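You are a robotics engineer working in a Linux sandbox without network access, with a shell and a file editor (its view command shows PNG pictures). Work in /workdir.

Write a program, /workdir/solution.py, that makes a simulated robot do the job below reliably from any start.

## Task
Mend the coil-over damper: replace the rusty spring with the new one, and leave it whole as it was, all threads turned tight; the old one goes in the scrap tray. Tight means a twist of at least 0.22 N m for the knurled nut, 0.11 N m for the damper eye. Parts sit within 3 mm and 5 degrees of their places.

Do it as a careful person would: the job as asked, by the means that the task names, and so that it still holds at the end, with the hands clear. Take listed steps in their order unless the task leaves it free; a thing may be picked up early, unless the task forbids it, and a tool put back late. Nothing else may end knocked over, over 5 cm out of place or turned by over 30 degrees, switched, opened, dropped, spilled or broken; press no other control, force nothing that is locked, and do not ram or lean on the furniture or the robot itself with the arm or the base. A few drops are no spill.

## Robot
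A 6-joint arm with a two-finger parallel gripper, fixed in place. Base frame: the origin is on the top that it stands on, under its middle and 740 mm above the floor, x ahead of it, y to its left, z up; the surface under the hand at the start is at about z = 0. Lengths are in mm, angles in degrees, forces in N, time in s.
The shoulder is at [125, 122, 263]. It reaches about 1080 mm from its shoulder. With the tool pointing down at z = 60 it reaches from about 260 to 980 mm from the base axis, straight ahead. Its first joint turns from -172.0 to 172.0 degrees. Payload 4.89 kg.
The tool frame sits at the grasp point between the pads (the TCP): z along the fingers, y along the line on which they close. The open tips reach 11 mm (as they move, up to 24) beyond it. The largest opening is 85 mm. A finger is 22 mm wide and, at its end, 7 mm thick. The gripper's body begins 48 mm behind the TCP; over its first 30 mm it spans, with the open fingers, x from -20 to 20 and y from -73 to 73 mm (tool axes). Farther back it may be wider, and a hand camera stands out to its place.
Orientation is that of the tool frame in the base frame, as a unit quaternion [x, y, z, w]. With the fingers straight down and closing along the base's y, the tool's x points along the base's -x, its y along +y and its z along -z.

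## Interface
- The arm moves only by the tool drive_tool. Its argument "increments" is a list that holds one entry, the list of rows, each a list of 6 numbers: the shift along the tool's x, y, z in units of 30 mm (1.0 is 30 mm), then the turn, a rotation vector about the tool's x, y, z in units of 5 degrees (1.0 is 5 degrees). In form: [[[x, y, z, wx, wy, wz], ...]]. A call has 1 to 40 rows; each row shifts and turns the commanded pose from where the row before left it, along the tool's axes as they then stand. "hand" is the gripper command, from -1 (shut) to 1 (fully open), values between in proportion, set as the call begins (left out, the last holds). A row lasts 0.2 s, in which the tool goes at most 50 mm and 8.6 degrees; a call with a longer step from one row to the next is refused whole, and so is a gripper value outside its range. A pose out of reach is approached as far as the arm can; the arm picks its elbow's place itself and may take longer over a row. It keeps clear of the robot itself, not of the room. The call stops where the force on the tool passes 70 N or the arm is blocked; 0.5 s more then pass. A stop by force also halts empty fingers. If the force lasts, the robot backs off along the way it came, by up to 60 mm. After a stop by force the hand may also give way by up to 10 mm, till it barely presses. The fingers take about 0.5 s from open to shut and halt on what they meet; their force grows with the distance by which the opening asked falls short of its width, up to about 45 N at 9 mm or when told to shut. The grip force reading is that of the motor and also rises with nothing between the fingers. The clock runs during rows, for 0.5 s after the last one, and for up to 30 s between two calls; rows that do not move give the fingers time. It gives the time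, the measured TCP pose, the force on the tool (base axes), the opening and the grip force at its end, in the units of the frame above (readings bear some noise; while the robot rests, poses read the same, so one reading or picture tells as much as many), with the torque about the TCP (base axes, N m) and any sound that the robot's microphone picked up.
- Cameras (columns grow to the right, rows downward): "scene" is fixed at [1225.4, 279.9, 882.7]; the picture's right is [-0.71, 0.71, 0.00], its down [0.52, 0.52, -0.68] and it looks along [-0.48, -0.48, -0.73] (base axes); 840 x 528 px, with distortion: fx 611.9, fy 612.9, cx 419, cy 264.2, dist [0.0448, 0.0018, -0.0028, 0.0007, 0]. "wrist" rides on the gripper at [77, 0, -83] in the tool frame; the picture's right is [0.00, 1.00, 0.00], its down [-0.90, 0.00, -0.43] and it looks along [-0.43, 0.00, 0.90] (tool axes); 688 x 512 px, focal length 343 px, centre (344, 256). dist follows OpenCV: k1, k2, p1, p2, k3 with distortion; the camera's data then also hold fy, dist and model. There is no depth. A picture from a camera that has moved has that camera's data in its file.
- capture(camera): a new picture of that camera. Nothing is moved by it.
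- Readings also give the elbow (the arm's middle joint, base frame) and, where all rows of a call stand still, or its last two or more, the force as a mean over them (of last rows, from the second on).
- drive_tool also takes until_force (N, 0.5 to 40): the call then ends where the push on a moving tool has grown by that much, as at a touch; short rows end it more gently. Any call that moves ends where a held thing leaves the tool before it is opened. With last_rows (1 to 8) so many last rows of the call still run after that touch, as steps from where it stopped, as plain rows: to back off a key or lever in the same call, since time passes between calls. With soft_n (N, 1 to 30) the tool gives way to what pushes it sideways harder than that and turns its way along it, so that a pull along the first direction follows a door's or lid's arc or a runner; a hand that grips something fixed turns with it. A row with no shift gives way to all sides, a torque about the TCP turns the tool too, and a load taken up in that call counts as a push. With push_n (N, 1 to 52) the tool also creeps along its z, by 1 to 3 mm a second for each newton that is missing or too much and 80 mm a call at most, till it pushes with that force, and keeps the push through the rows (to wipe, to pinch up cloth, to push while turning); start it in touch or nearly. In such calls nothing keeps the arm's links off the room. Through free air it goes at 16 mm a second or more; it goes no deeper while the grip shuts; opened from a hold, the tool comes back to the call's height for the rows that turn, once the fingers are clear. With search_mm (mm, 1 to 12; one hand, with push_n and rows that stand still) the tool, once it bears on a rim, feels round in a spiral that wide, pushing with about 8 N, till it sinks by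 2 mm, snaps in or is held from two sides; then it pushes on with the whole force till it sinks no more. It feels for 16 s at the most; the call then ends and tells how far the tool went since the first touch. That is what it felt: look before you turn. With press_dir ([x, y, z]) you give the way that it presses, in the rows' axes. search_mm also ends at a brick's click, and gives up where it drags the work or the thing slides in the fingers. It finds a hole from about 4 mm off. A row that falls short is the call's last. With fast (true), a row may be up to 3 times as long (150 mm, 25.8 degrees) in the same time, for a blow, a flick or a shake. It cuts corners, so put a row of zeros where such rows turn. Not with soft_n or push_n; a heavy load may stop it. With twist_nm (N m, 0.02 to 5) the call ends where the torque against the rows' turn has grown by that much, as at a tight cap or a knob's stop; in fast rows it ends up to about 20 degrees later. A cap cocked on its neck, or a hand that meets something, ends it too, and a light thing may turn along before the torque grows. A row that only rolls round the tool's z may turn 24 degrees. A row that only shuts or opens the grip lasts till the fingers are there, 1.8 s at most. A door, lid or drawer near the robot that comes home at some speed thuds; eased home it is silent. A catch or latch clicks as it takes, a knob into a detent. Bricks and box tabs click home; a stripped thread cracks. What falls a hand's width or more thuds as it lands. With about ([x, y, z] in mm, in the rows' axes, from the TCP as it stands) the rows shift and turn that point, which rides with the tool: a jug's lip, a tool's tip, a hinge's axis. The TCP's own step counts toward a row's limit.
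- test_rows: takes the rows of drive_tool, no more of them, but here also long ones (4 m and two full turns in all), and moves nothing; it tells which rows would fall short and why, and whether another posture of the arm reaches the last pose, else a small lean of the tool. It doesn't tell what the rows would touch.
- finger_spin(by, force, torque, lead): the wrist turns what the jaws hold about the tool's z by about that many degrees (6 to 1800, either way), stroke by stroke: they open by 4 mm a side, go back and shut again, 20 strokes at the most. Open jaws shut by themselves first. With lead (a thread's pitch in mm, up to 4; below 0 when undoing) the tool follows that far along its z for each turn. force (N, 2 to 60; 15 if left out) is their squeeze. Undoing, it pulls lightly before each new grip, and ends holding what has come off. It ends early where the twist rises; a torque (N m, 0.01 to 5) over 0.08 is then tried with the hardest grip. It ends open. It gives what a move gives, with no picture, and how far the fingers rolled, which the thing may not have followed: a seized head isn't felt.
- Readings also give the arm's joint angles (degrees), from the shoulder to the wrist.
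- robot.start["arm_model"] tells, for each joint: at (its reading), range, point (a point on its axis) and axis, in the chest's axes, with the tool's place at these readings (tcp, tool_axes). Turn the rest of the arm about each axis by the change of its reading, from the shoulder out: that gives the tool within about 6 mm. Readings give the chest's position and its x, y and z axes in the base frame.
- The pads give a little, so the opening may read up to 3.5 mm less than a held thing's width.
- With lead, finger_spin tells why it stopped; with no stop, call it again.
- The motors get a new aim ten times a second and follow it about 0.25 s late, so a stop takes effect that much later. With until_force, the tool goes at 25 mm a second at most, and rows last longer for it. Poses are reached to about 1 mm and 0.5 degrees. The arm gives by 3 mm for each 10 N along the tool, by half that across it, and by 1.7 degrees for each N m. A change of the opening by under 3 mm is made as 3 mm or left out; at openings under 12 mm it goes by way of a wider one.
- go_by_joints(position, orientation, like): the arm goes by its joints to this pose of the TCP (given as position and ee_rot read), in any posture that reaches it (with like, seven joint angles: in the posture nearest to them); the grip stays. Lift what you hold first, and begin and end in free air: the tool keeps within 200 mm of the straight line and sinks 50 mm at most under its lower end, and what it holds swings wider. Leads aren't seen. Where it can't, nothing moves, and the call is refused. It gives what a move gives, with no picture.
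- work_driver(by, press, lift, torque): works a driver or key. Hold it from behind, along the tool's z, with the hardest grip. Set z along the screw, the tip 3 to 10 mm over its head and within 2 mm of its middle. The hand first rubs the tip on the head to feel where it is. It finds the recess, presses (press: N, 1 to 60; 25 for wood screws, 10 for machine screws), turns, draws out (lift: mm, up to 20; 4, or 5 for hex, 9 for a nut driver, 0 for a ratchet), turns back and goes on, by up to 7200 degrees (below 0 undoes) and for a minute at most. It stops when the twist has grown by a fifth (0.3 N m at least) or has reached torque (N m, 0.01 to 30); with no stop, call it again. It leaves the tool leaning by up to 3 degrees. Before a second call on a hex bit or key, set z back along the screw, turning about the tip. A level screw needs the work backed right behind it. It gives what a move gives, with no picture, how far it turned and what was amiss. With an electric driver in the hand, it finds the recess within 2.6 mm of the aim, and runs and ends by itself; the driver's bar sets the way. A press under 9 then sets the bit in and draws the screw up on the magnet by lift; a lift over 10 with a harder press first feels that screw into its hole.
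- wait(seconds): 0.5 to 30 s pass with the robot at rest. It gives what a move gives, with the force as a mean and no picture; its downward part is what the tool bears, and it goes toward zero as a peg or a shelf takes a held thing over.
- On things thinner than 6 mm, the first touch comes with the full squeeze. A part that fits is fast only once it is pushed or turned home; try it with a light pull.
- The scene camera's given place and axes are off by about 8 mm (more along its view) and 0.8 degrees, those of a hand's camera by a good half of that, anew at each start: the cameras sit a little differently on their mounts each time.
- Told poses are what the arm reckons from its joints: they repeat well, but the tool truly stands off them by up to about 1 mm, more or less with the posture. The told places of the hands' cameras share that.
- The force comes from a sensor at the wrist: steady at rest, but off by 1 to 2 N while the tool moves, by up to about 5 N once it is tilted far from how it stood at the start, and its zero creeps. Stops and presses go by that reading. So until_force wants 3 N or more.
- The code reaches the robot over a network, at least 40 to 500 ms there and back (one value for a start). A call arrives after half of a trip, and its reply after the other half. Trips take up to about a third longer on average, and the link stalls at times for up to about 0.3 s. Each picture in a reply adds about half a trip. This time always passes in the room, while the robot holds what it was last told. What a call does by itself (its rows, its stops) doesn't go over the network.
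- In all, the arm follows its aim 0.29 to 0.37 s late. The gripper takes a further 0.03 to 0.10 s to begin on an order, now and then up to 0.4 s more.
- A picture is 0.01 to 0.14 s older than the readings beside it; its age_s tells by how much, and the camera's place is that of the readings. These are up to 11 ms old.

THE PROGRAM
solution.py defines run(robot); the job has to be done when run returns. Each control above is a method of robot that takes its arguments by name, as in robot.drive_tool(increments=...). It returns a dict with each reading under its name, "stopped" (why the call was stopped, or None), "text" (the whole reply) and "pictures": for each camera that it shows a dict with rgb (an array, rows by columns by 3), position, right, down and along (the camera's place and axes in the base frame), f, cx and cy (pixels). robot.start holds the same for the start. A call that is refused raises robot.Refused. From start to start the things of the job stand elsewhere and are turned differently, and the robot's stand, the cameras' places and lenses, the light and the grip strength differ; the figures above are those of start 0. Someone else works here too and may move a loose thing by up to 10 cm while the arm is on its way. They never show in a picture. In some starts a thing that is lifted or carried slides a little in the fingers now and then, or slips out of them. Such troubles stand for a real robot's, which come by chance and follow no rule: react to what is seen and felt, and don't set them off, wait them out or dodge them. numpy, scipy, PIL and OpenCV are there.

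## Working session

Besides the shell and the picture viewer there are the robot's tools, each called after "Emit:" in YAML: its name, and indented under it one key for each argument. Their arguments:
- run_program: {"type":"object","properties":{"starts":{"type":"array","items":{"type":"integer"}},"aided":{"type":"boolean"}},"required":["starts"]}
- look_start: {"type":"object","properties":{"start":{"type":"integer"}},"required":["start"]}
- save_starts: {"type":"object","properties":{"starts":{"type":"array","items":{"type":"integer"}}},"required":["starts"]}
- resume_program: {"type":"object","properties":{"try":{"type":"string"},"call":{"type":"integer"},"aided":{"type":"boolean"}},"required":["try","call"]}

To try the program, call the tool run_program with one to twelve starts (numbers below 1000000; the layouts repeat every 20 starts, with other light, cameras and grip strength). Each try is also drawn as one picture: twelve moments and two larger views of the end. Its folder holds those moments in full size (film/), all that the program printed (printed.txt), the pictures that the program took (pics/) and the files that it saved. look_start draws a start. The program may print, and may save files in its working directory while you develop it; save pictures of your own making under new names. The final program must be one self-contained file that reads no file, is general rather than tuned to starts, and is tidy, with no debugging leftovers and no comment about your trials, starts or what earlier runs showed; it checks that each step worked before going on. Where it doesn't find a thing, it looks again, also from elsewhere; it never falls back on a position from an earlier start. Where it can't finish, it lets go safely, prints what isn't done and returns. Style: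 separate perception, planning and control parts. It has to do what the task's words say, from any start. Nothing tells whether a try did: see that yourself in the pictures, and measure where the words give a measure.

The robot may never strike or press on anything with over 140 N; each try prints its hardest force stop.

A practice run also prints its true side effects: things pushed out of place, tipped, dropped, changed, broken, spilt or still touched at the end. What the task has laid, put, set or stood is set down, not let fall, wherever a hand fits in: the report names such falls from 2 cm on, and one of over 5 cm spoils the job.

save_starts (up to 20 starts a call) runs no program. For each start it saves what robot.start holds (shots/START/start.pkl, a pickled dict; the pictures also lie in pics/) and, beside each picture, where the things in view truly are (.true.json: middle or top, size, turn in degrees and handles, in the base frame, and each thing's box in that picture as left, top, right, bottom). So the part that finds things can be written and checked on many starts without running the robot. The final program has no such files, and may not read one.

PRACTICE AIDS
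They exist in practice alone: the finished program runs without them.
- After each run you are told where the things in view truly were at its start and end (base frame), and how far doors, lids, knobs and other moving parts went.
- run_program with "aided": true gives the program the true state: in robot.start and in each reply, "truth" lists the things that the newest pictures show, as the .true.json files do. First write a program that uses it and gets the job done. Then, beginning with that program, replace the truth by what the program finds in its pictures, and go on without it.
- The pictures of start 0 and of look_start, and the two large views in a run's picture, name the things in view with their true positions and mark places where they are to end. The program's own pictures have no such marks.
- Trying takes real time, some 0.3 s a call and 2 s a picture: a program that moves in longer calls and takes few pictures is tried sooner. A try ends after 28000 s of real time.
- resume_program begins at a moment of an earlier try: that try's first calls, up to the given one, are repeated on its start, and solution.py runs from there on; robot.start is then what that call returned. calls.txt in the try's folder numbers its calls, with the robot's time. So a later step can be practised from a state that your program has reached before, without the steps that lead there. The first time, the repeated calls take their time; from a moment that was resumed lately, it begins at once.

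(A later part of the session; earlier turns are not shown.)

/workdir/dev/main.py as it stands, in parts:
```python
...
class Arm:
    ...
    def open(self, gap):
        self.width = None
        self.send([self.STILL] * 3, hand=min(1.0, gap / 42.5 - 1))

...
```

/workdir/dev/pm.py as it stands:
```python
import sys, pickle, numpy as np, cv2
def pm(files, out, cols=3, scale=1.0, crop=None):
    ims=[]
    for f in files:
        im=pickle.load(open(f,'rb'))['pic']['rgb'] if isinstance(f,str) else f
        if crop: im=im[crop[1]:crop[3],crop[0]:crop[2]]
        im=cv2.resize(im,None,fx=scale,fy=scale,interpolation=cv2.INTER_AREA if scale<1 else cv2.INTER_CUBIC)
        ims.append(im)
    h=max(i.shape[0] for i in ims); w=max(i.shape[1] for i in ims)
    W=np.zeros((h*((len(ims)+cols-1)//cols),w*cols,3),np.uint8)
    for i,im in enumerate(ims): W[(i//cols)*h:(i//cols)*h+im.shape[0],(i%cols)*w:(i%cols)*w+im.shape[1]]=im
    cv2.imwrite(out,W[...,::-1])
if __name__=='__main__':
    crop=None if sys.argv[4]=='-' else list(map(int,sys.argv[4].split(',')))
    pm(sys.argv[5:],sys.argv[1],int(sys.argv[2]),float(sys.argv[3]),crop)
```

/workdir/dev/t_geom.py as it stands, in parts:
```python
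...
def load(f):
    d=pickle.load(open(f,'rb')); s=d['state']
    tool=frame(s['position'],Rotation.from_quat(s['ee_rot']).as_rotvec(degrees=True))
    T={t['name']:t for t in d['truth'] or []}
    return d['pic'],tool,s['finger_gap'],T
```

Emit:
run_program:
  starts: [0,1,8]
  aided: true

```text
start 0: the program ran to its end; ended at 627 s after 378 calls; force stops 0; side effects: none; picture: runs/010_start0/film.png
truly, at the start (base frame, mm): new spring middle [620.0, -234.0, 45.0], turned -122.0 degrees; spring retainer middle [810.0, -155.0, 154.0], turned 180.0 degrees; knurled nut middle [810.0, -155.0, 167.0], turned -180.0 degrees; damper eye middle [810.0, -155.0, 194.0], turned 180.0 degrees; rusty spring middle [810.0, -155.0, 107.0], turned 180.0 degrees; scrap tray top [1030.0, -155.0, 4.0], turned 180.0 degrees
truly, at the end (base frame, mm): new spring middle [620.0, -234.0, 45.0], turned -122.0 degrees; spring retainer middle [850.0, -14.0, 8.0], turned -177.0 degrees; knurled nut middle [730.0, -15.0, 5.0], turned 134.0 degrees; damper eye middle [660.0, -116.0, 21.0], turned 160.0 degrees; rusty spring middle [620.0, -14.0, 45.0], turned 91.0 degrees; scrap tray top [1031.0, -155.0, 4.0], turned 180.0 degrees
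Setback: there is no clear way.
Setback: the rusty spring does not go into the tray.
Setback: the rusty spring does not go into the tray.
Setback: the rusty spring does not go into the tray.
Setback: the rusty spring does not go into the tray.
Setback: the rusty spring does not go into the tray.
Stopped: the rusty spring does not go into the tray. Not done: put the rusty spring in the scrap tray; fit the new spring; fit the spring retainer; fit the knurled nut; fit the damper eye.

start 1: the program ran to its end; ended at 563 s after 298 calls; force stops 0; side effects: none; picture: runs/010_start1/film.png
truly, at the start (base frame, mm): new spring middle [873.0, -232.0, 45.0], turned 87.0 degrees; spring retainer middle [810.0, -155.0, 154.0], turned 180.0 degrees; knurled nut middle [810.0, -155.0, 167.0], turned 180.0 degrees; damper eye middle [810.0, -155.0, 194.0], turned 180.0 degrees; rusty spring middle [810.0, -155.0, 107.0], turned 180.0 degrees; scrap tray top [1030.0, -155.0, 4.0], turned 180.0 degrees
truly, at the end (base frame, mm): new spring middle [873.0, -232.0, 45.0], turned 87.0 degrees; spring retainer middle [609.0, -235.0, 8.0], turned 177.0 degrees; knurled nut middle [730.0, -16.0, 5.0], turned 117.0 degrees; damper eye middle [660.0, -136.0, 21.0], turned 158.0 degrees; rusty spring middle [696.0, -114.0, 24.0], turned -112.0 degrees; scrap tray top [1030.0, -155.0, 4.0], turned 180.0 degrees
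Setback: the rusty spring does not go into the tray.
Setback: there is no clear way.
Setback: the rusty spring does not go into the tray.
Setback: there is no clear way.
Setback: the part slipped out of the fingers.
Setback: the rusty spring cannot be gripped where it is.
Stopped: the rusty spring cannot be gripped where it is. Not done: put the rusty spring in the scrap tray; fit the new spring; fit the spring retainer; fit the knurled nut; fit the damper eye.

start 8: the program ran to its end; ended at 551 s after 309 calls; force stops 0; side effects: scrap tray was pushed out of place; damper rusty is still touched; picture: runs/010_start8/film.png
truly, at the start (base frame, mm): new spring middle [265.0, -485.0, 45.0], turned -49.0 degrees; spring retainer middle [463.0, -682.0, 154.0], turned 135.0 degrees; knurled nut middle [463.0, -682.0, 167.0], turned 135.0 degrees; damper eye middle [463.0, -682.0, 194.0], turned 135.0 degrees; rusty spring middle [463.0, -682.0, 107.0], turned 135.0 degrees; scrap tray top [619.0, -838.0, 4.0], turned 135.0 degrees
truly, at the end (base frame, mm): new spring middle [265.0, -485.0, 45.0], turned -49.0 degrees; spring retainer middle [293.0, -633.0, 8.0], turned 119.0 degrees; knurled nut middle [504.0, -533.0, 5.0], turned 69.0 degrees; damper eye middle [374.0, -562.0, 21.0], turned 113.0 degrees; rusty spring middle [505.0, -316.0, 343.0], turned 152.0 degrees; scrap tray top [646.0, -932.0, 4.0], turned 131.0 degrees
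Setback: the rusty spring does not go into the tray.
Setback: there is no clear way.
Setback: there is no clear way.
Setback: there is no clear way.
Setback: something is in the way on the bench.
Setback: something is in the way on the bench.
Setback: something is in the way on the bench.
Setback: something is in the way on the bench.
Setback: something is in the way on the bench.
Setback: something is in the way on the bench.
Setback: something is in the way on the bench.
Setback: something is in the way on the bench.
Stopped: something is in the way on the bench. Not done: put the rusty spring in the scrap tray; fit the new spring; fit the spring retainer; fit the knurled nut; fit the damper eye.
```

```bash
cd /workdir && grep -v '^      #' runs/010_start0/log.txt | cut -c1-230 | head -90
```

```text
== survey () at call 0
  find_damper() -> <[800.0, -160.0, 0.0] head 0.0 tilt 0.0> [0.1s]
  find_damper() -> <[805.0, -150.0, 0.0] head 0.0 tilt 0.0> [0.1s]
  settle() -> (<[912.7, -281.4, 0.0] head 11.5 tilt 0.0>, 0.67) [0.0s]
  find_leaflet() -> <[912.7, -281.4, 0.0] head 11.5 tilt 0.0> [1.1s]
  settle() -> (<[1029.8, -151.1, -0.0] head -0.8 tilt 0.0>, 0.84) [0.0s]
  find_tray() -> <[1029.8, -151.1, -0.0] head -0.8 tilt 0.0> [0.2s]
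  calibrate() -> (<[810.5, -155.3, 0.0] head 178.5 tilt 0.0>, <[-1.9, 1.4, -3.7] head -0.1 tilt 0.3>, 0.84) [0.4s]
  calibrate() -> (<[810.3, -155.0, 0.0] head 0.8 tilt 0.0>, <[-1.8, 0.8, -3.0] head -0.1 tilt 0.3>, 0.79) [1.2s]
  settle() -> (<[1032.0, -155.8, -0.0] head -0.2 tilt 0.0>, 0.97) [0.0s]
  settle() -> (<[620.1, -234.0, 0.0] head 3.9 tilt 0.0>, 1.00) [0.0s]
  find_part(new spring) -> (<[620.1, -234.0, 0.0] head 3.9 tilt 0.0>, 1.00) [0.1s]
  survey() -> None [3.8s]
== remove (damper eye) at call 17
  transfer(damper eye) -> Plan(tool=<[810.3, -155.0, 215.0] yaw 1 lean [0.0, 0.0]> gap=42 goal=<[660.3, -115.0, 0.0] head 0.0 tilt 0.0> end=<[660.3, -115.0, 42.0] yaw 0 lean [0.0, -0.0]>) [0.0s]
  transfer(damper eye) -> Plan(tool=<[810.3, -155.0, 215.0] yaw 1 lean [0.0, 0.0]> gap=42 goal=<[660.3, -115.0, 0.0] head 0.0 tilt 0.0> end=<[660.3, -115.0, 42.0] yaw 0 lean [0.0, -0.0]>) [0.0s]
== unscrew (damper eye) at call 21
  unscrew(damper eye) -> <[0.0, 0.0, 42.0] yaw 0 lean [-0.0, 0.0]> [0.2s] TRUE [810.0, -155.0, 202.0] yaw -39.0 tilt 0 err [0.3, 0.0, -2.7]
  take(damper eye) -> Plan(tool=<[810.3, -155.0, 215.0] yaw 1 lean [0.0, 0.0]> gap=42 goal=<[660.3, -115.0, 0.0] head 0.0 tilt 0.0> end=<[660.3, -115.0, 42.0] yaw 0 lean [0.0, 0.0]>) [0.3s] TRUE [810.0, -155.0, 227.0] yaw -39.0 ti
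  measure_hold(damper eye) -> <[0.2, 0.1, 41.4] yaw -0 lean [-0.0, 0.0]> [0.0s]
  carry(damper eye) -> None [0.2s] TRUE [660.0, -116.0, 48.0] yaw 160.0 tilt 0 err [-0.1, 0.2, 0.5]
  lower(damper eye) -> True [0.0s] TRUE [660.0, -116.0, 21.0] yaw 160.0 tilt 0 err [-0.1, 0.5, 0.9] foot 0.6
  settle() -> (<[660.2, -115.7, -0.0] head -20.8 tilt 0.0>, 0.72) [0.0s]
  recheck(damper eye) -> 0.35 [0.1s] TRUE [660.0, -116.0, 21.0] yaw 160.0 tilt 0 err [0.2, 0.3, 0.3]
  remove(damper eye) -> None [0.5s] TRUE [660.0, -116.0, 21.0] yaw 160.0 tilt 0 err [0.2, 0.3, 0.3]
== remove (knurled nut) at call 85
  transfer(knurled nut) -> Plan(tool=<[810.3, -155.0, 186.9] yaw -14 lean [0.0, -0.0]> gap=59 goal=<[730.3, -15.0, 0.0] head 0.0 tilt 0.0> end=<[730.3, -15.0, 24.9] yaw -15 lean [0.0, -0.0]>) [0.1s]
  transfer(knurled nut) -> Plan(tool=<[810.3, -155.0, 186.9] yaw -14 lean [0.0, -0.0]> gap=59 goal=<[730.3, -15.0, 0.0] head 0.0 tilt 0.0> end=<[730.3, -15.0, 24.9] yaw -15 lean [0.0, -0.0]>) [0.1s]
== unscrew (knurled nut) at call 89
  unscrew(knurled nut) -> <[0.0, 0.0, 24.9] yaw 0 lean [-0.0, 0.0]> [0.1s] TRUE [810.0, -155.0, 179.0] yaw -73.0 tilt 0 err [0.3, 0.0, -3.0]
  take(knurled nut) -> Plan(tool=<[810.3, -155.0, 186.9] yaw -14 lean [0.0, -0.0]> gap=59 goal=<[730.3, -15.0, 0.0] head 0.0 tilt 0.0> end=<[730.3, -15.0, 24.9] yaw 0 lean [0.0, 0.0]>) [0.3s] TRUE [810.0, -155.0, 203.0] yaw -73.0 
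  measure_hold(knurled nut) -> <[-0.7, -0.1, 25.0] yaw 0 lean [-0.0, 0.0]> [0.0s]
  carry(knurled nut) -> None [0.2s] TRUE [730.0, -15.0, 33.0] yaw 134.0 tilt 1 err [0.5, -0.4, 0.5]
  lower(knurled nut) -> True [0.0s] TRUE [730.0, -15.0, 5.0] yaw 134.0 tilt 0 err [0.3, -0.3, 0.3] foot 0.3
  settle() -> (<[730.6, -15.4, 0.0] head -11.2 tilt 0.0>, 1.00) [0.0s]
  recheck(knurled nut) -> 0.31 [0.0s] TRUE [730.0, -15.0, 5.0] yaw 134.0 tilt 0 err [0.6, -0.4, 0.0]
  remove(knurled nut) -> None [0.6s] TRUE [730.0, -15.0, 5.0] yaw 134.0 tilt 0 err [0.6, -0.4, 0.0]
== remove (spring retainer) at call 146
  transfer(spring retainer) -> Plan(tool=<[810.3, -155.0, 172.4] yaw -14 lean [0.0, -0.0]> gap=79 goal=<[850.3, -15.0, 0.0] head 0.0 tilt 0.0> end=<[850.3, -15.0, 26.4] yaw -15 lean [0.0, -0.0]>) [0.1s]
  settle() -> (<[810.4, -155.1, 146.0] head -0.3 tilt 0.0>, 1.00) [0.0s]
  recheck(spring retainer) -> 0.17 [0.1s] TRUE [810.0, -155.0, 154.0] yaw -180.0 tilt 0 err [0.4, -0.1, 0.0]
  transfer(spring retainer) -> Plan(tool=<[810.4, -155.1, 172.4] yaw -14 lean [0.0, -0.0]> gap=79 goal=<[850.3, -15.0, 0.0] head 0.0 tilt 0.0> end=<[850.3, -15.0, 26.4] yaw -15 lean [0.0, -0.0]>) [0.1s]
  settle() -> (<[810.5, -155.0, 146.0] head 0.3 tilt 0.0>, 1.00) [0.0s]
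  recheck(spring retainer) -> 0.11 [0.1s] TRUE [810.0, -155.0, 154.0] yaw -180.0 tilt 0 err [0.5, 0.0, 0.0]
  take(spring retainer) -> Plan(tool=<[810.4, -155.1, 172.4] yaw -14 lean [0.0, -0.0]> gap=79 goal=<[850.3, -15.0, 0.0] head 0.0 tilt 0.0> end=<[850.3, -15.0, 26.4] yaw -15 lean [0.0, -0.0]>) [0.4s] TRUE [810.0, -154.0, 205.0] yaw
  measure_hold(spring retainer) -> <[0.1, -0.1, 26.8] yaw -15 lean [0.0, 0.0]> [0.0s]
  carry(spring retainer) -> None [0.2s] TRUE [850.0, -14.0, 36.0] yaw -177.0 tilt 0 err [-0.1, -0.5, 0.2]
  lower(spring retainer) -> True [0.0s] TRUE [850.0, -14.0, 8.0] yaw -177.0 tilt 0 err [0.1, -0.5, 0.8] foot 0.8
  settle() -> (<[849.8, -14.4, 0.0] head 3.6 tilt 0.0>, 1.00) [0.0s]
  recheck(spring retainer) -> 0.34 [0.1s] TRUE [850.0, -14.0, 8.0] yaw -177.0 tilt 0 err [-0.2, -0.4, 0.0]
  remove(spring retainer) -> None [0.7s] TRUE [850.0, -14.0, 8.0] yaw -177.0 tilt 0 err [-0.2, -0.4, 0.0]
== scrap (rusty spring) at call 162
  transfer(rusty spring) -> Plan(tool=<[807.8, -154.3, 145.6] yaw -14 lean [15.0, -4.0]> gap=76 goal=<[1007.0, -155.8, 4.0] head -0.2 tilt 0.0> end=<[1004.5, -155.1, 88.6] yaw -15 lean [14.0, -4.0]>) [1.0s]
  transfer(rusty spring) -> Plan(tool=<[807.8, -154.3, 145.6] yaw -14 lean [15.0, -4.0]> gap=76 goal=<[1007.0, -155.8, 4.0] head -0.2 tilt 0.0> end=<[1004.5, -155.1, 88.6] yaw -15 lean [14.0, -4.0]>) [0.9s]
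  transfer(rusty spring) -> Plan(tool=<[807.8, -154.3, 145.6] yaw -14 lean [15.0, -4.0]> gap=76 goal=<[1007.0, -155.8, 4.0] head -0.2 tilt 0.0> end=<[1004.5, -155.1, 88.6] yaw -15 lean [14.0, -4.0]>) [1.0s]
  transfer(rusty spring) -> Plan(tool=<[807.8, -154.3, 145.6] yaw -14 lean [15.0, -4.0]> gap=76 goal=<[1007.0, -155.8, 4.0] head -0.2 tilt 0.0> end=<[1004.5, -155.1, 88.6] yaw -15 lean [14.0, -4.0]>) [0.9s]
  settle() -> (<[811.9, -155.4, 61.0] head -1.4 tilt 0.0>, 0.73) [0.0s]
  recheck(rusty spring) -> 1.60 [0.1s] TRUE [810.0, -155.0, 107.0] yaw -180.0 tilt 0 err [1.9, -0.4, -1.0]
  transfer(rusty spring) -> Plan(tool=<[809.4, -154.8, 145.6] yaw -14 lean [15.0, -4.0]> gap=76 goal=<[1007.0, -155.8, 4.0] head -0.2 tilt 0.0> end=<[1004.5, -155.1, 88.6] yaw -15 lean [14.0, -4.0]>) [0.9s]
  settle() -> (<[810.9, -155.1, 61.0] head 5.8 tilt 0.0>, 0.69) [0.0s]
  recheck(rusty spring) -> 1.01 [0.0s] TRUE [810.0, -155.0, 107.0] yaw -180.0 tilt 0 err [0.9, -0.1, -1.0]
  take(rusty spring) -> Plan(tool=<[809.4, -154.8, 145.6] yaw -14 lean [15.0, -4.0]> gap=76 goal=<[1007.0, -155.8, 4.0] head -0.2 tilt 0.0> end=<[1004.5, -155.1, 88.6] yaw -15 lean [14.0, -4.0]>) [2.1s] TRUE [810.0, -155.0, 243.0]
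  measure_hold(rusty spring) -> <[22.4, 0.1, 81.5] yaw -15 lean [-17.0, 0.0]> [0.0s]
  carry(rusty spring) -> None [0.1s] TRUE [1007.0, -156.0, 101.0] yaw 179.0 tilt 2 err [1.2, 0.2, 0.7]
  settle(rusty spring) -> (<[1030.7, -154.7, 0.0] head -0.0 tilt 0.0>, 0.63) [0.0s]
  find_tray(rusty spring) -> <[1030.7, -154.7, 0.0] head -0.0 tilt 0.0> [0.1s]
  tray_moved(rusty spring) -> False [0.1s] TRUE [1007.0, -156.0, 101.0] yaw 179.0 tilt 2 err [1.2, 0.2, 0.7]
  lower(rusty spring) -> True [0.0s] TRUE [1007.0, -156.0, 50.0] yaw 179.0 tilt 2 err [0.9, 0.3, 0.0] foot 4.9
  settle(rusty spring) -> (<[965.4, -154.6, 0.0] head 179.9 tilt 0.0>, 0.47) [0.0s]
  find_tray(rusty spring) -> <[965.4, -154.6, 0.0] head 179.9 tilt 0.0> [0.1s]
  tray_moved(rusty spring) -> True [0.1s] TRUE [1007.0, -156.0, 50.0] yaw 179.0 tilt 2 err [0.9, 0.3, 0.0]
  !! carry: there is no clear way
  !! scrap: there is no clear way
== recover () at call 178
  measure_hold(rusty spring) -> <[22.4, -0.1, 81.8] yaw -15 lean [-17.0, 0.0]> [0.0s]
  carry(rusty spring) -> None [0.2s] TRUE [619.0, -14.0, 74.0] yaw 179.0 tilt 2 err [1.2, -0.7, -0.0]
  lower(rusty spring) -> True [0.0s] TRUE [618.0, -14.0, 46.0] yaw 179.0 tilt 2 err [1.7, -0.6, -0.1] foot 0.8
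  settle() -> (<[621.1, -14.4, 0.0] head 5.7 tilt 0.0>, 1.00) [0.0s]
  recheck(rusty spring) -> 1.41 [0.1s] TRUE [621.0, -14.0, 45.0] yaw 179.0 tilt 0 err [0.1, -0.4, 0.0]
  recover() -> None [0.3s]
== scrap (rusty spring) at call 187
  transfer(rusty spring) -> Plan(tool=<[621.1, -14.4, 84.9] yaw -15 lean [0.0, -0.0]> gap=76 goal=<[940.4, -154.6, 4.0] head -15.1 tilt 0.0> end=<[940.4, -154.6, 88.9] yaw -30 lean [0.0, -0.0]>) [1.3s]
  transfer(rusty spring) -> Plan(tool=<[621.1, -14.4, 84.9] yaw -15 lean [0.0, -0.0]> gap=76 goal=<[940.4, -154.6, 4.0] head -15.1 tilt 0.0> end=<[940.4, -154.6, 88.9] yaw -30 lean [0.0, -0.0]>) [1.3s]
  transfer(rusty spring) -> Plan(tool=<[621.1, -14.4, 84.9] yaw -15 lean [0.0, -0.0]> gap=76 goal=<[940.4, -154.6, 4.0] head -15.1 tilt 0.0> end=<[940.4, -154.6, 88.9] yaw -30 lean [0.0, -0.0]>) [1.3s]
  transfer(rusty spring) -> Plan(tool=<[621.1, -14.4, 84.9] yaw -15 lean [0.0, -0.0]> gap=76 goal=<[940.4, -154.6, 4.0] head -15.1 tilt 0.0> end=<[940.4, -154.6, 88.9] yaw -30 lean [0.0, -0.0]>) [1.3s]
  settle() -> (<[621.1, -14.4, 0.0] head -0.5 tilt 0.0>, 1.00) [0.0s]
  recheck(rusty spring) -> 0.02 [0.1s] TRUE [621.0, -14.0, 45.0] yaw 179.0 tilt 0 err [0.1, -0.4, 0.0]
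  transfer(rusty spring) -> Plan(tool=<[621.1, -14.4, 84.9] yaw -15 lean [0.0, -0.0]> gap=76 goal=<[940.4, -154.6, 4.0] head -15.1 tilt 0.0> end=<[940.4, -154.6, 88.9] yaw -30 lean [0.0, -0.0]>) [1.3s]
  settle() -> (<[621.7, -14.4, 0.0] head 0.4 tilt 0.0>, 0.88) [0.0s]
  recheck(rusty spring) -> 0.59 [0.1s] TRUE [621.0, -14.0, 45.0] yaw 179.0 tilt 0 err [0.7, -0.4, 0.0]
```

View /workdir/runs/010_start8/film.png

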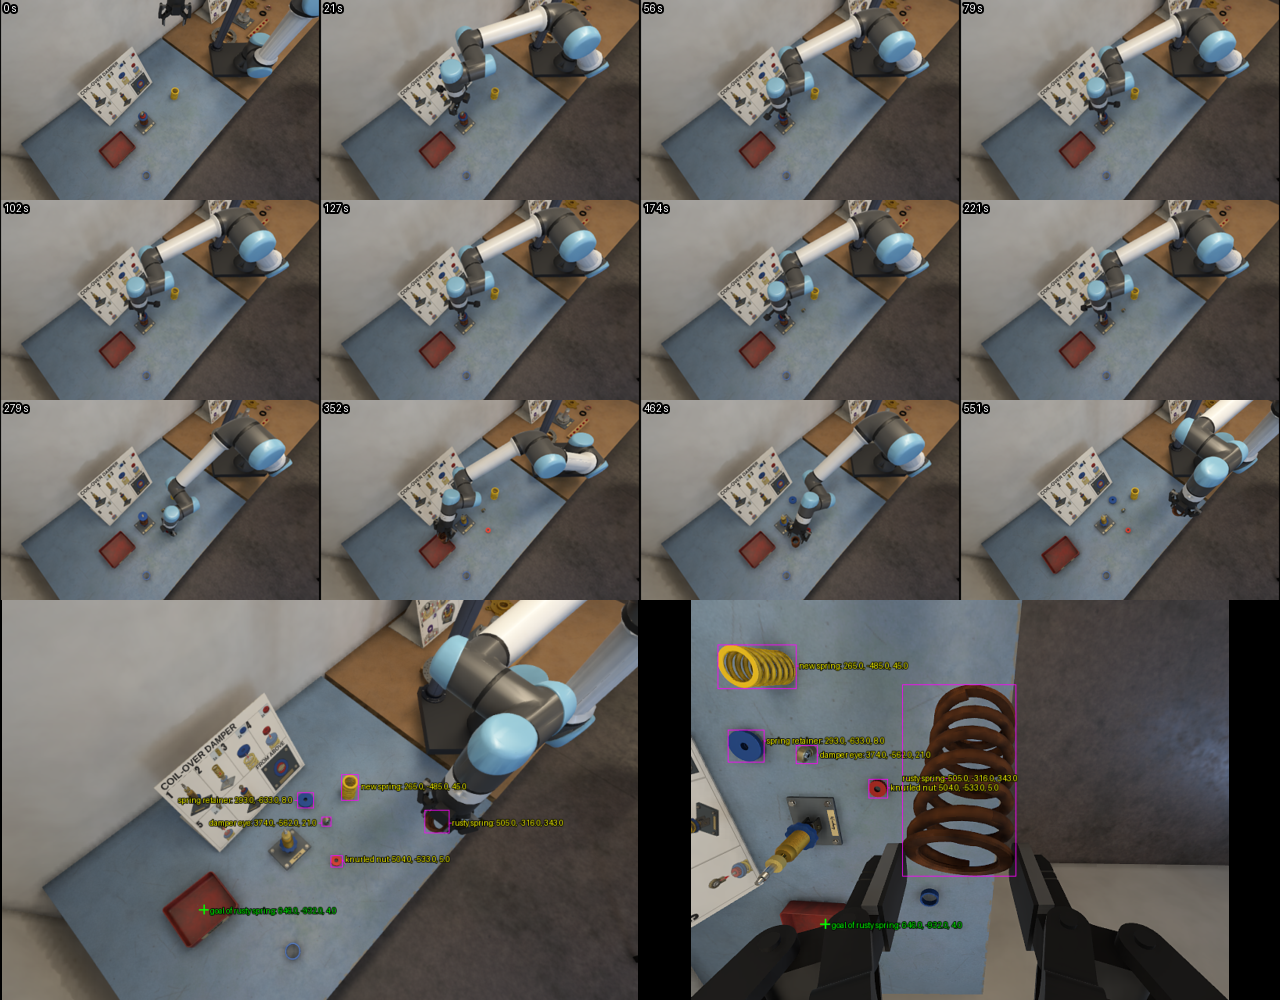

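```bash
cd /workdir && awk '/== scrap/{f=1} f' runs/010_start8/log.txt | grep -v 'transfer(' | cut -c1-215 | head -120
```

```text
== scrap (rusty spring) at call 164
      #165 t=313.4 rows=3 {'hand': 0.7882352941176471} p=[292.6, -632.3, 49.1] yaw=-76.1 lean=[0.0, 0.4] F=[-0.29, 0.02, -0.26] T=-0.01 gap=76.3 
      #166 t=317.4 rows=16 {} p=[461.0, -678.5, 184.4] yaw=-60.2 lean=[14.9, -25.4] F=[-0.6, -2.0, -0.3] T=0.07 gap=76.3 
      #167 picture v019
  settle() -> (<[463.3, -682.3, 61.0] head 133.6 tilt 0.0>, 0.75) [0.0s]
  recheck(rusty spring) -> 0.16 [0.1s] TRUE [463.0, -682.0, 107.0] yaw 135.0 tilt 0 err [0.3, -0.3, -1.0]
      #168 t=319.6 rows=2 {} p=[460.9, -678.4, 184.5] yaw=-60.2 lean=[14.8, -26.0] F=[-0.2, -2.4, -0.5] T=0.06 gap=76.3 
      #169 t=323.4 rows=15 {'until_force': 4} p=[460.9, -678.8, 144.5] yaw=-60.2 lean=[14.8, -26.0] F=[-0.7, -2.0, -0.5] T=0.07 gap=76.3 
      #170 picture v020
  settle() -> (<[463.6, -682.7, 61.0] head 135.0 tilt 0.0>, 0.67) [0.0s]
  recheck(rusty spring) -> 0.49 [0.1s] TRUE [463.0, -682.0, 107.0] yaw 135.0 tilt 0 err [0.6, -0.7, -1.0]
      #171 t=325.5 rows=4 {'hand': -1.0} p=[460.8, -678.9, 145.1] yaw=-60.1 lean=[15.0, -25.9] F=[-0.67, -1.9, -0.27] T=0.05 gap=49.0 
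      #172 t=329.6 rows=17 {} p=[461.3, -679.3, 280.1] yaw=-60.1 lean=[15.0, -25.9] F=[-1.0, -2.1, -3.5] T=0.07 gap=49.0 
  take(rusty spring) -> Plan(tool=<[460.8, -678.0, 144.6] yaw -60 lean [15.0, -26.0]> gap=76 goal=<[618.8, -837.7, 4.0] head 164.9 tilt 0.0> end=<[614.5, -835.2, 87.6] yaw -30 lean [26.0, -15.0]>) [2.1s] TRUE [463.0
      #173 t=333.4 rows=15 {} p=[614.5, -836.6, 138.9] yaw=-30.4 lean=[25.8, -15.2] F=[-0.59, -1.83, -3.3] T=0.08 gap=49.0 
      #174 picture v021
  measure_hold(rusty spring) -> <[38.3, -0.0, 73.1] yaw 165 lean [-30.0, -0.0]> [0.0s]
      #175 t=334.7 rows=2 {} p=[615.3, -836.5, 137.8] yaw=-29.9 lean=[26.4, -15.0] F=[-1.0, -1.3, -3.4] T=0.09 gap=49.0 
  carry(rusty spring) -> None [0.1s] TRUE [619.0, -839.0, 100.0] yaw 165.0 tilt 0 err [-0.2, 0.6, 0.3]
      #176 picture v022
  settle(rusty spring) -> (<[618.5, -837.4, 0.0] head 134.9 tilt 0.0>, 1.00) [0.0s]
  find_tray(rusty spring) -> <[618.5, -837.4, 0.0] head 134.9 tilt 0.0> [0.0s]
  tray_moved(rusty spring) -> False [0.1s] TRUE [619.0, -839.0, 100.0] yaw 165.0 tilt 0 err [-0.2, 0.6, 0.3]
      #177 t=339.0 rows=17 {'until_force': 4} p=[616.0, -836.6, 93.8] yaw=-29.9 lean=[26.4, -15.0] F=[-1.1, -1.4, -3.6] T=0.09 gap=49.0 
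      #178 t=341.4 rows=17 {'until_force': 3} p=[615.4, -836.6, 87.1] yaw=-29.9 lean=[26.4, -15.0] F=[-0.8, -1.5, -2.8] T=0.07 gap=49.0 ["stopped in row 9: the force on the tool changed by as much as was asked; the 
  lower(rusty spring) -> True [0.0s] TRUE [619.0, -839.0, 49.0] yaw 165.0 tilt 0 err [-0.1, 0.5, 0.6] foot 4.5
      #179 picture v023
  settle(rusty spring) -> (<[570.6, -789.5, 0.0] head 134.7 tilt 0.0>, 0.92) [0.0s]
  find_tray(rusty spring) -> <[570.6, -789.5, 0.0] head 134.7 tilt 0.0> [0.0s]
  tray_moved(rusty spring) -> True [0.1s] TRUE [619.0, -839.0, 49.0] yaw 165.0 tilt 0 err [-0.1, 0.5, 0.6]
      #180 t=343.5 rows=6 {} p=[614.9, -836.4, 138.5] yaw=-29.9 lean=[26.4, -15.0] F=[-0.8, -1.4, -3.8] T=0.05 gap=49.0 
      #181 t=345.4 rows=6 {} p=[566.7, -787.2, 138.3] yaw=-30.5 lean=[26.4, -15.5] F=[-0.8, -1.8, -3.4] T=0.1 gap=49.0 
      #182 picture v024
  measure_hold(rusty spring) -> <[38.4, 0.0, 73.0] yaw 165 lean [-30.0, -0.0]> [0.0s]
      #183 t=346.7 rows=2 {} p=[566.8, -787.2, 138.3] yaw=-30.5 lean=[26.4, -15.5] F=[-0.8, -1.7, -3.2] T=0.09 gap=49.0 
  carry(rusty spring) -> None [0.1s] TRUE [571.0, -789.0, 100.0] yaw 165.0 tilt 1 err [-0.8, -0.1, 0.9]
      #184 picture v025
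  settle(rusty spring) -> (<[575.2, -794.1, -0.0] head 134.9 tilt 0.0>, 0.59) [0.0s]
  find_tray(rusty spring) -> <[575.2, -794.1, -0.0] head 134.9 tilt 0.0> [0.0s]
  tray_moved(rusty spring) -> False [0.1s] TRUE [571.0, -789.0, 100.0] yaw 165.0 tilt 1 err [-0.8, -0.1, 0.9]
      #185 t=349.0 rows=17 {'until_force': 4} p=[567.2, -787.2, 123.0] yaw=-30.5 lean=[26.4, -15.5] F=[-0.7, -1.4, -3.3] T=0.07 gap=49.0 ["stopped in row 7: the force on the tool changed by as much as was asked; the
  lower(rusty spring) -> False [0.0s] TRUE [571.0, -790.0, 85.0] yaw 165.0 tilt 1 err [-0.4, 0.9, 0.6] foot 40.5
      #186 picture v026
  settle(rusty spring) -> (<[569.9, -789.2, 0.0] head 134.9 tilt 0.0>, 0.50) [0.0s]
  find_tray(rusty spring) -> <[569.9, -789.2, 0.0] head 134.9 tilt 0.0> [0.0s]
  tray_moved(rusty spring) -> False [0.1s] TRUE [571.0, -790.0, 85.0] yaw 165.0 tilt 1 err [-0.4, 0.9, 0.6]
      #187 t=350.3 rows=2 {} p=[567.5, -787.3, 138.4] yaw=-30.5 lean=[26.4, -15.5] F=[-0.8, -1.4, -4.0] T=0.07 gap=49.0 
      #188 t=351.9 rows=4 {} p=[567.8, -787.8, 137.8] yaw=-29.9 lean=[26.0, -15.2] F=[-0.6, -1.1, -3.1] T=0.05 gap=49.0 
      #189 picture v027
  measure_hold(rusty spring) -> <[38.1, 0.1, 72.9] yaw 165 lean [-30.0, -0.0]> [0.0s]
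      #190 t=353.1 rows=2 {} p=[566.9, -787.8, 138.4] yaw=-30.0 lean=[26.0, -15.3] F=[-0.5, -1.5, -3.3] T=0.08 gap=49.0 
  carry(rusty spring) -> None [0.1s] TRUE [571.0, -790.0, 100.0] yaw 165.0 tilt 0 err [-0.8, 0.3, 1.2]
      #191 picture v028
  settle(rusty spring) -> (<[576.0, -795.0, 0.0] head 134.9 tilt 0.0>, 0.60) [0.0s]
  find_tray(rusty spring) -> <[576.0, -795.0, 0.0] head 134.9 tilt 0.0> [0.0s]
  tray_moved(rusty spring) -> False [0.1s] TRUE [571.0, -790.0, 100.0] yaw 165.0 tilt 0 err [-0.8, 0.3, 1.2]
      #192 t=355.6 rows=17 {'until_force': 4} p=[566.4, -787.8, 123.2] yaw=-29.9 lean=[26.0, -15.2] F=[-0.5, -1.6, -2.9] T=0.08 gap=49.0 ["stopped in row 8: the force on the tool changed by as much as was asked; the
  lower(rusty spring) -> False [0.0s] TRUE [570.0, -790.0, 85.0] yaw 165.0 tilt 0 err [-0.3, 0.3, 1.0] foot 40.9
      #193 picture v029
  settle(rusty spring) -> (<[599.0, -838.8, 0.0] head 45.1 tilt 0.0>, 0.42) [0.0s]
  find_tray(rusty spring) -> <[599.0, -838.8, 0.0] head 45.1 tilt 0.0> [0.0s]
  tray_moved(rusty spring) -> True [0.1s] TRUE [570.0, -790.0, 85.0] yaw 165.0 tilt 0 err [-0.3, 0.3, 1.0]
      #194 t=356.9 rows=2 {} p=[566.7, -787.6, 138.3] yaw=-29.9 lean=[26.0, -15.2] F=[-0.7, -1.6, -3.6] T=0.08 gap=49.0 
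  !! scrap: the rusty spring does not go into the tray
== recover () at call 194
      #195 t=358.2 rows=3 {} p=[566.9, -787.0, 167.6] yaw=-30.0 lean=[26.0, -15.3] F=[-0.4, -1.9, -4.1] T=0.09 gap=49.0 
      #196 t=361.7 rows=13 {} p=[581.7, -608.9, 109.4] yaw=-45.4 lean=[21.7, -21.5] F=[-0.74, -1.74, -3.23] T=0.1 gap=49.0 
      #197 picture v030
  measure_hold(rusty spring) -> <[38.3, 0.0, 73.2] yaw 165 lean [-31.0, -0.0]> [0.0s]
      #198 t=362.9 rows=2 {} p=[580.8, -609.5, 110.2] yaw=-45.4 lean=[21.7, -21.5] F=[-0.6, -2.3, -3.5] T=0.11 gap=49.0 
  carry(rusty spring) -> None [0.1s] TRUE [584.0, -613.0, 72.0] yaw 150.0 tilt 0 err [-0.1, 0.7, 0.7]
      #199 t=365.5 rows=9 {'until_force': 4} p=[580.9, -609.4, 89.2] yaw=-45.3 lean=[21.6, -22.0] F=[-0.2, -2.0, -3.1] T=0.07 gap=49.0 
      #200 t=367.7 rows=16 {'until_force': 3} p=[581.0, -609.6, 83.3] yaw=-45.3 lean=[21.5, -21.9] F=[0.0, -1.6, -2.6] T=0.03 gap=49.0 ["stopped in row 8: the force on the tool changed by as much as was asked; the c
  lower(rusty spring) -> True [0.0s] TRUE [584.0, -613.0, 45.0] yaw 150.0 tilt 1 err [-0.0, 0.3, 0.9] foot 0.7
      #201 t=369.4 rows=3 {'hand': 0.5294117647058822} p=[580.9, -609.6, 83.3] yaw=-45.3 lean=[21.5, -21.9] F=[-0.31, -1.65, -1.12] T=0.05 gap=65.2 
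      #202 t=371.2 rows=5 {} p=[581.0, -609.3, 128.2] yaw=-45.3 lean=[21.5, -21.9] F=[-0.4, -1.5, -1.4] T=0.03 gap=65.2 
      #203 picture v031
  settle() -> (<[584.6, -613.4, 0.0] head 153.6 tilt 0.0>, 0.94) [0.0s]
  recheck(rusty spring) -> 0.91 [0.1s] TRUE [585.0, -613.0, 45.0] yaw 150.0 tilt 0 err [-0.4, -0.4, 0.0]
  recover() -> None [0.2s]
== scrap (rusty spring) at call 203
      #204 t=378.6 rows=3 {'hand': 0.7882352941176471} p=[581.0, -609.3, 128.3] yaw=-45.3 lean=[21.5, -21.9] F=[-0.39, -1.69, -1.45] T=0.05 gap=76.3 
      #205 t=380.2 rows=4 {} p=[581.0, -609.7, 124.2] yaw=-44.6 lean=[21.2, -21.0] F=[-0.43, -1.66, -0.94] T=0.04 gap=76.3 
      #206 picture v032
  settle() -> (<[585.2, -613.4, 0.0] head 151.7 tilt 0.0>, 0.90) [0.0s]
  recheck(rusty spring) -> 0.60 [0.1s] TRUE [585.0, -613.0, 45.0] yaw 150.0 tilt 0 err [0.2, -0.4, 0.0]
      #207 t=383.0 rows=2 {} p=[582.1, -609.4, 124.1] yaw=-45.2 lean=[21.1, -21.2] F=[-0.5, -1.7, -1.0] T=0.06 gap=76.3 
      #208 t=386.7 rows=15 {'until_force': 4} p=[581.8, -609.7, 84.3] yaw=-45.2 lean=[21.1, -21.2] F=[-0.5, -1.9, -0.5] T=0.07 gap=76.3 
      #209 picture v033
  settle() -> (<[584.7, -612.9, 0.0] head 154.9 tilt 0.0>, 0.62) [0.0s]
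  recheck(rusty spring) -> 0.66 [0.0s] TRUE [585.0, -613.0, 45.0] yaw 150.0 tilt 0 err [-0.3, 0.1, 0.0]
      #210 t=388.6 rows=4 {'hand': -1.0} p=[582.5, -609.4, 84.6] yaw=-45.3 lean=[21.0, -21.3] F=[-1.06, -1.65, -0.5] T=0.05 gap=49.0 
      #211 t=390.1 rows=4 {} p=[582.4, -609.9, 108.8] yaw=-45.3 lean=[21.0, -21.3] F=[-0.5, -1.4, -3.6] T=0.05 gap=49.0 
  take(rusty spring) -> Plan(tool=<[581.7, -609.9, 83.6] yaw -45 lean [21.0, -21.0]> gap=76 goal=<[599.0, -838.8, 4.0] head 105.1 tilt 0.0> end=<[599.0, -833.8, 87.6] yaw -90 lean [0.0, -30.0]>) [3.1s] TRUE [586.0, 
      #212 t=393.3 rows=12 {} p=[598.7, -834.0, 139.4] yaw=-90.0 lean=[0.3, -30.0] F=[-0.05, -2.2, -2.53] T=-0.04 gap=49.0 
      #213 picture v034
  measure_hold(rusty spring) -> <[38.4, 0.0, 75.1] yaw 165 lean [-30.0, 0.0]> [0.0s]
      #214 t=394.6 rows=2 {} p=[599.2, -833.8, 140.3] yaw=-89.8 lean=[-0.1, -30.5] F=[0.3, -2.0, -2.7] T=-0.08 gap=49.0 
  carry(rusty spring) -> None [0.1s] TRUE [599.0, -840.0, 101.0] yaw 106.0 tilt 0 err [0.1, 1.1, 0.1]
      #215 picture v035
  settle(rusty spring) -> (<[619.9, -838.1, 0.0] head 135.1 tilt 0.0>, 0.94) [0.0s]
  find_tray(rusty spring) -> <[619.9, -838.1, 0.0] head 135.1 tilt 0.0> [0.0s]
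  tray_moved(rusty spring) -> True [0.1s] TRUE [599.0, -840.0, 101.0] yaw 106.0 tilt 0 err [0.1, 1.1, 0.1]
  !! carry: there is no clear way
  !! scrap: there is no clear way
== recover () at call 215
      #216 t=396.1 rows=3 {} p=[599.0, -834.2, 170.5] yaw=-89.7 lean=[-0.1, -30.5] F=[0.0, -2.1, -3.1] T=-0.06 gap=49.0 
      #217 t=399.5 rows=13 {} p=[581.9, -607.6, 112.6] yaw=-75.4 lean=[7.8, -29.5] F=[-0.39, -2.01, -2.96] T=0.02 gap=49.0 
      #218 picture v036
  measure_hold(rusty spring) -> <[38.0, 0.1, 74.9] yaw 165 lean [-30.0, 0.0]> [0.0s]
      #219 t=401.0 rows=2 {} p=[582.0, -607.6, 112.6] yaw=-75.4 lean=[7.8, -29.5] F=[-0.6, -2.6, -3.2] T=0.04 gap=49.0 
  carry(rusty spring) -> None [0.1s] TRUE [584.0, -613.0, 73.0] yaw 120.0 tilt 1 err [-0.5, 0.5, 0.7]
      #220 t=403.6 rows=9 {'until_force': 4} p=[582.1, -607.6, 89.6] yaw=-75.4 lean=[7.8, -29.5] F=[-0.1, -2.1, -2.5] T=0.03 gap=49.0 
      #221 t=405.8 rows=15 {'until_force': 3} p=[582.3, -607.1, 84.7] yaw=-75.4 lean=[7.8, -29.5] F=[0.3, -2.9, -2.5] T=0.0 gap=49.0 ["stopped in row 8: the force on the tool changed by as much as was asked; the com
  lower(rusty spring) -> True [0.0s] TRUE [584.0, -613.0, 45.0] yaw 120.0 tilt 0 err [-0.2, 1.0, 0.8] foot 0.7
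      #222 t=407.3 rows=3 {'hand': 0.5294117647058822} p=[582.2, -607.1, 84.6] yaw=-75.4 lean=[7.8, -29.5] F=[-0.15, -2.43, -0.72] T=0.02 gap=65.2 
      #223 t=409.0 rows=5 {} p=[582.0, -608.1, 127.7] yaw=-75.4 lean=[7.8, -29.5] F=[-0.1, -1.8, -0.7] T=-0.01 gap=65.2 
      #224 picture v037
  settle() -> (<[584.2, -613.5, 0.0] head 121.4 tilt 0.0>, 0.82) [0.0s]
  recheck(rusty spring) -> 1.51 [0.0s] TRUE [584.0, -613.0, 45.0] yaw 120.0 tilt 0 err [0.2, -0.5, 0.0]
```

```bash
cd /workdir && python - <<'EOF'
import pickle,glob
for r in ('010_start8','010_start1','010_start0'):
    last=None
    for f in sorted(glob.glob(f'runs/{r}/v*.pkl')):
        d=pickle.load(open(f,'rb'))
        t=[x for x in d['truth'] or [] if x['name']=='scrap tray']
        if t:
            c=(t[0].get('top'),t[0]['yaw'])
            if c!=last: print(f,c,d['state']['time_s'],d['state']['position']); last=c
EOF
awk '/== scrap/{f=1} f' runs/010_start1/log.txt | grep -v '^      #' | cut -c1-215 | tail -32
```

```text
runs/010_start8/v001.pkl ([619.0, -838.0, 4.0], 135.0) 0.0 [108.8, -518.4, 481.0]
runs/010_start8/v050.pkl ([646.0, -932.0, 4.0], 131.0) 484.3 [599.0, -834.6, 139.1]
runs/010_start1/v001.pkl ([1030.0, -155.0, 4.0], 180.0) 0.0 [424.0, 131.3, 489.8]
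runs/010_start0/v001.pkl ([1030.0, -155.0, 4.0], 180.0) 0.0 [530.0, -99.7, 467.7]
runs/010_start0/v022.pkl ([1030.0, -155.0, 4.0], -180.0) 330.4 [1005.4, -155.2, 89.5]
runs/010_start0/v029.pkl ([1030.0, -155.0, 4.0], 180.0) 374.1 [939.8, -155.2, 125.4]
runs/010_start0/v068.pkl ([1031.0, -155.0, 4.0], 180.0) 540.7 [940.1, -155.6, 124.7]
  recover() -> None [0.3s]
== scrap (rusty spring) at call 275
  transfer(rusty spring) -> Plan(tool=<[616.4, -36.4, 84.6] yaw -15 lean [14.0, -4.0]> gap=76 goal=<[1008.0, -154.6, 4.0] head 0.1 tilt 0.0> end=<[1005.5, -154.0, 88.6] yaw -15 lean [14.0, -4.0]>) [1.1s]
  transfer(rusty spring) -> Plan(tool=<[616.4, -36.4, 84.6] yaw -15 lean [14.0, -4.0]> gap=76 goal=<[1008.0, -154.6, 4.0] head 0.1 tilt 0.0> end=<[1005.5, -154.0, 88.6] yaw -15 lean [14.0, -4.0]>) [1.1s]
  transfer(rusty spring) -> Plan(tool=<[616.4, -36.4, 84.6] yaw -15 lean [14.0, -4.0]> gap=76 goal=<[1008.0, -154.6, 4.0] head 0.1 tilt 0.0> end=<[1005.5, -154.0, 88.6] yaw -15 lean [14.0, -4.0]>) [1.1s]
  transfer(rusty spring) -> Plan(tool=<[616.4, -36.4, 84.6] yaw -15 lean [14.0, -4.0]> gap=76 goal=<[1008.0, -154.6, 4.0] head 0.1 tilt 0.0> end=<[1005.5, -154.0, 88.6] yaw -15 lean [14.0, -4.0]>) [1.1s]
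  settle() -> (<[618.9, -37.2, 0.0] head 2.8 tilt 0.0>, 0.99) [0.0s]
  recheck(rusty spring) -> 0.07 [0.1s] TRUE [619.0, -37.0, 45.0] yaw 180.0 tilt 0 err [-0.1, -0.2, 0.0]
  transfer(rusty spring) -> Plan(tool=<[616.4, -36.5, 84.6] yaw -15 lean [14.0, -4.0]> gap=76 goal=<[1008.0, -154.6, 4.0] head 0.1 tilt 0.0> end=<[1005.5, -154.0, 88.6] yaw -15 lean [14.0, -4.0]>) [1.4s]
  settle() -> (<[619.8, -37.4, 0.0] head 0.2 tilt 0.0>, 0.74) [0.0s]
  recheck(rusty spring) -> 0.96 [0.1s] TRUE [619.0, -37.0, 45.0] yaw 180.0 tilt 0 err [0.8, -0.4, 0.0]
  take(rusty spring) -> Plan(tool=<[616.4, -36.5, 84.6] yaw -15 lean [14.0, -4.0]> gap=76 goal=<[1008.0, -154.6, 4.0] head 0.1 tilt 0.0> end=<[1005.5, -154.0, 88.6] yaw -15 lean [14.0, -4.0]>) [2.7s] TRUE [618.0, -3
  !! carry: the part slipped out of the fingers
  !! scrap: the part slipped out of the fingers
== recover () at call 284
  recover() -> None [0.0s]
== scrap (rusty spring) at call 288
== inspect (rusty spring, [693.7, -113.4, 24.8]) at call 290
  settle() -> (<[716.4, -122.7, -0.0] head -0.5 tilt 0.0>, 0.14) [0.0s]
  settle() -> (<[737.4, -131.3, 24.8] head -112.0 tilt 90.0>, 0.66) [0.0s]
  find_part(rusty spring) -> (<[737.4, -131.3, 24.8] head -112.0 tilt 90.0>, 0.66) [0.9s]
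  settle() -> (<[737.3, -131.3, 25.1] head -112.2 tilt 90.4>, 0.76) [0.0s]
  inspect(rusty spring) -> True [1.0s] TRUE [696.0, -114.0, 24.0] yaw -112.0 tilt 90 err [-0.3, -0.5, 0.8]
  transfer(rusty spring) -> None [0.2s]
== rearrange (rusty spring) at call 294
  transfer(rusty spring) -> None [0.2s]
  transfer(rusty spring) -> None [0.2s]
  !! take: the rusty spring cannot be gripped where it is
  !! rearrange: the rusty spring cannot be gripped where it is
  !! scrap: the rusty spring cannot be gripped where it is
== recover () at call 294
  recover() -> None [0.0s]
```

```bash
cd /workdir && grep -n -B32 -A14 'picture v050' runs/010_start8/log.txt | grep -v 'transfer(' | cut -c1-235; python dev/pm.py /tmp/a.png 3 0.6 - runs/010_start8/v0{22,23,25,35,48,50}.pkl
```

```text
406-  measure_hold(rusty spring) -> <[38.8, 0.0, 74.3] yaw -180 lean [-31.0, 0.0]> [0.0s]
407-      #251 t=453.8 rows=2 {} p=[579.7, -610.2, 111.2] yaw=-30.1 lean=[26.9, -15.4] F=[-0.6, -1.3, -3.2] T=0.07 gap=50.0 
408-  carry(rusty spring) -> None [0.1s] TRUE [584.0, -613.0, 72.0] yaw 150.0 tilt 1 err [-0.2, 0.6, 0.5]
409-      #252 t=456.4 rows=9 {'until_force': 4} p=[579.5, -610.6, 89.8] yaw=-30.1 lean=[26.9, -15.4] F=[-0.6, -1.3, -3.3] T=0.07 gap=50.0 
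410-      #253 t=458.6 rows=16 {'until_force': 3} p=[579.3, -609.6, 84.4] yaw=-30.1 lean=[26.9, -15.4] F=[-0.7, -1.5, -3.2] T=0.1 gap=50.0 ["stopped in row 8: the force on the tool changed by as much as was asked; the commanded pose no
411-  lower(rusty spring) -> True [0.0s] TRUE [584.0, -612.0, 45.0] yaw 150.0 tilt 1 err [-0.6, 0.2, 0.7] foot 0.6
412-      #254 t=460.1 rows=3 {'hand': 0.5529411764705883} p=[579.4, -609.6, 84.4] yaw=-29.9 lean=[26.4, -15.4] F=[-0.72, -1.63, -1.47] T=0.12 gap=66.2 
413-      #255 t=461.8 rows=5 {} p=[579.2, -610.4, 127.4] yaw=-29.9 lean=[26.4, -15.4] F=[-0.4, -1.4, -1.7] T=0.05 gap=66.2 
414-      #256 picture v047
415-  settle() -> (<[584.2, -612.1, 0.0] head 150.4 tilt 0.0>, 0.91) [0.0s]
416-  recheck(rusty spring) -> 0.84 [0.0s] TRUE [584.0, -612.0, 45.0] yaw 151.0 tilt 0 err [0.2, -0.1, 0.0]
417-  recover() -> None [0.2s]
418-== scrap (rusty spring) at call 256
423-      #257 t=469.0 rows=3 {'hand': 0.7882352941176471} p=[579.2, -610.3, 127.4] yaw=-29.9 lean=[26.4, -15.4] F=[-0.52, -1.33, -1.76] T=0.05 gap=76.3 
424-      #258 t=471.0 rows=6 {} p=[581.0, -609.0, 123.5] yaw=-45.3 lean=[20.9, -21.3] F=[-0.66, -1.72, -0.94] T=0.08 gap=76.3 
425-      #259 picture v048
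426-  settle() -> (<[584.4, -612.6, 0.0] head 152.3 tilt 0.0>, 0.87) [0.0s]
427-  recheck(rusty spring) -> 0.51 [0.1s] TRUE [584.0, -612.0, 45.0] yaw 151.0 tilt 0 err [0.4, -0.6, 0.0]
429-      #260 t=473.7 rows=2 {} p=[581.0, -609.0, 123.6] yaw=-45.3 lean=[20.9, -21.3] F=[-0.7, -1.7, -0.9] T=0.07 gap=76.3 
430-      #261 t=477.4 rows=15 {'until_force': 4} p=[580.5, -609.8, 83.8] yaw=-45.3 lean=[20.9, -21.3] F=[-0.5, -1.9, -0.8] T=0.09 gap=76.3 
431-      #262 picture v049
432-  settle() -> (<[584.0, -612.0, 0.0] head 156.3 tilt 0.0>, 0.54) [0.0s]
433-  recheck(rusty spring) -> 0.74 [0.1s] TRUE [584.0, -612.0, 45.0] yaw 151.0 tilt 0 err [0.0, 0.0, 0.0]
434-      #263 t=479.3 rows=4 {'hand': -1.0} p=[580.4, -609.7, 84.0] yaw=-44.9 lean=[21.0, -21.2] F=[-0.41, -1.48, -0.86] T=0.06 gap=49.0 
435-      #264 t=480.9 rows=4 {} p=[580.7, -609.6, 108.4] yaw=-44.9 lean=[21.0, -21.1] F=[-0.5, -1.6, -3.5] T=0.05 gap=48.2 
436-  take(rusty spring) -> Plan(tool=<[580.9, -609.1, 83.6] yaw -45 lean [21.0, -21.0]> gap=76 goal=<[599.0, -838.8, 4.0] head 105.1 tilt 0.0> end=<[599.0, -833.8, 87.6] yaw -90 lean [0.0, -30.0]>) [3.0s] TRUE [586.0, -615.0, 48.0] ya
437-      #265 t=484.3 rows=13 {} p=[599.0, -834.6, 139.1] yaw=-89.8 lean=[0.0, -30.0] F=[-0.21, -1.85, -2.4] T=-0.02 gap=48.2 
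438:      #266 picture v050
439-  measure_hold(rusty spring) -> <[37.5, 0.0, 74.9] yaw 165 lean [-30.0, 0.0]> [0.0s]
440-      #267 t=485.6 rows=2 {} p=[599.0, -834.6, 139.3] yaw=-89.8 lean=[0.0, -30.0] F=[-0.2, -1.3, -2.5] T=-0.01 gap=48.2 
441-  carry(rusty spring) -> None [0.1s] TRUE [600.0, -835.0, 79.0] yaw 107.0 tilt 11 err [-1.0, -4.6, 21.7]
442-      #268 picture v051
443-  settle(rusty spring) -> (<[644.0, -935.9, -0.0] head 130.0 tilt 0.0>, 0.49) [0.0s]
444-  find_tray(rusty spring) -> <[644.0, -935.9, -0.0] head 130.0 tilt 0.0> [0.0s]
445-  tray_moved(rusty spring) -> True [0.1s] TRUE [600.0, -835.0, 79.0] yaw 107.0 tilt 11 err [-1.0, -4.6, 21.7]
446-  !! carry: there is no clear way
447-  !! scrap: there is no clear way
448-== recover () at call 268
449-      #269 t=487.1 rows=3 {} p=[599.0, -833.9, 169.9] yaw=-89.8 lean=[0.0, -30.0] F=[0.3, -1.6, -2.9] T=-0.06 gap=48.2 
450-      #270 t=490.5 rows=13 {} p=[582.0, -607.5, 112.5] yaw=-75.2 lean=[7.4, -28.7] F=[0.03, -1.64, -3.0] T=0.0 gap=48.2 
451-      #271 picture v052
452-  measure_hold(rusty spring) -> <[37.5, 0.0, 74.9] yaw 165 lean [-30.0, 0.0]> [0.0s]
```

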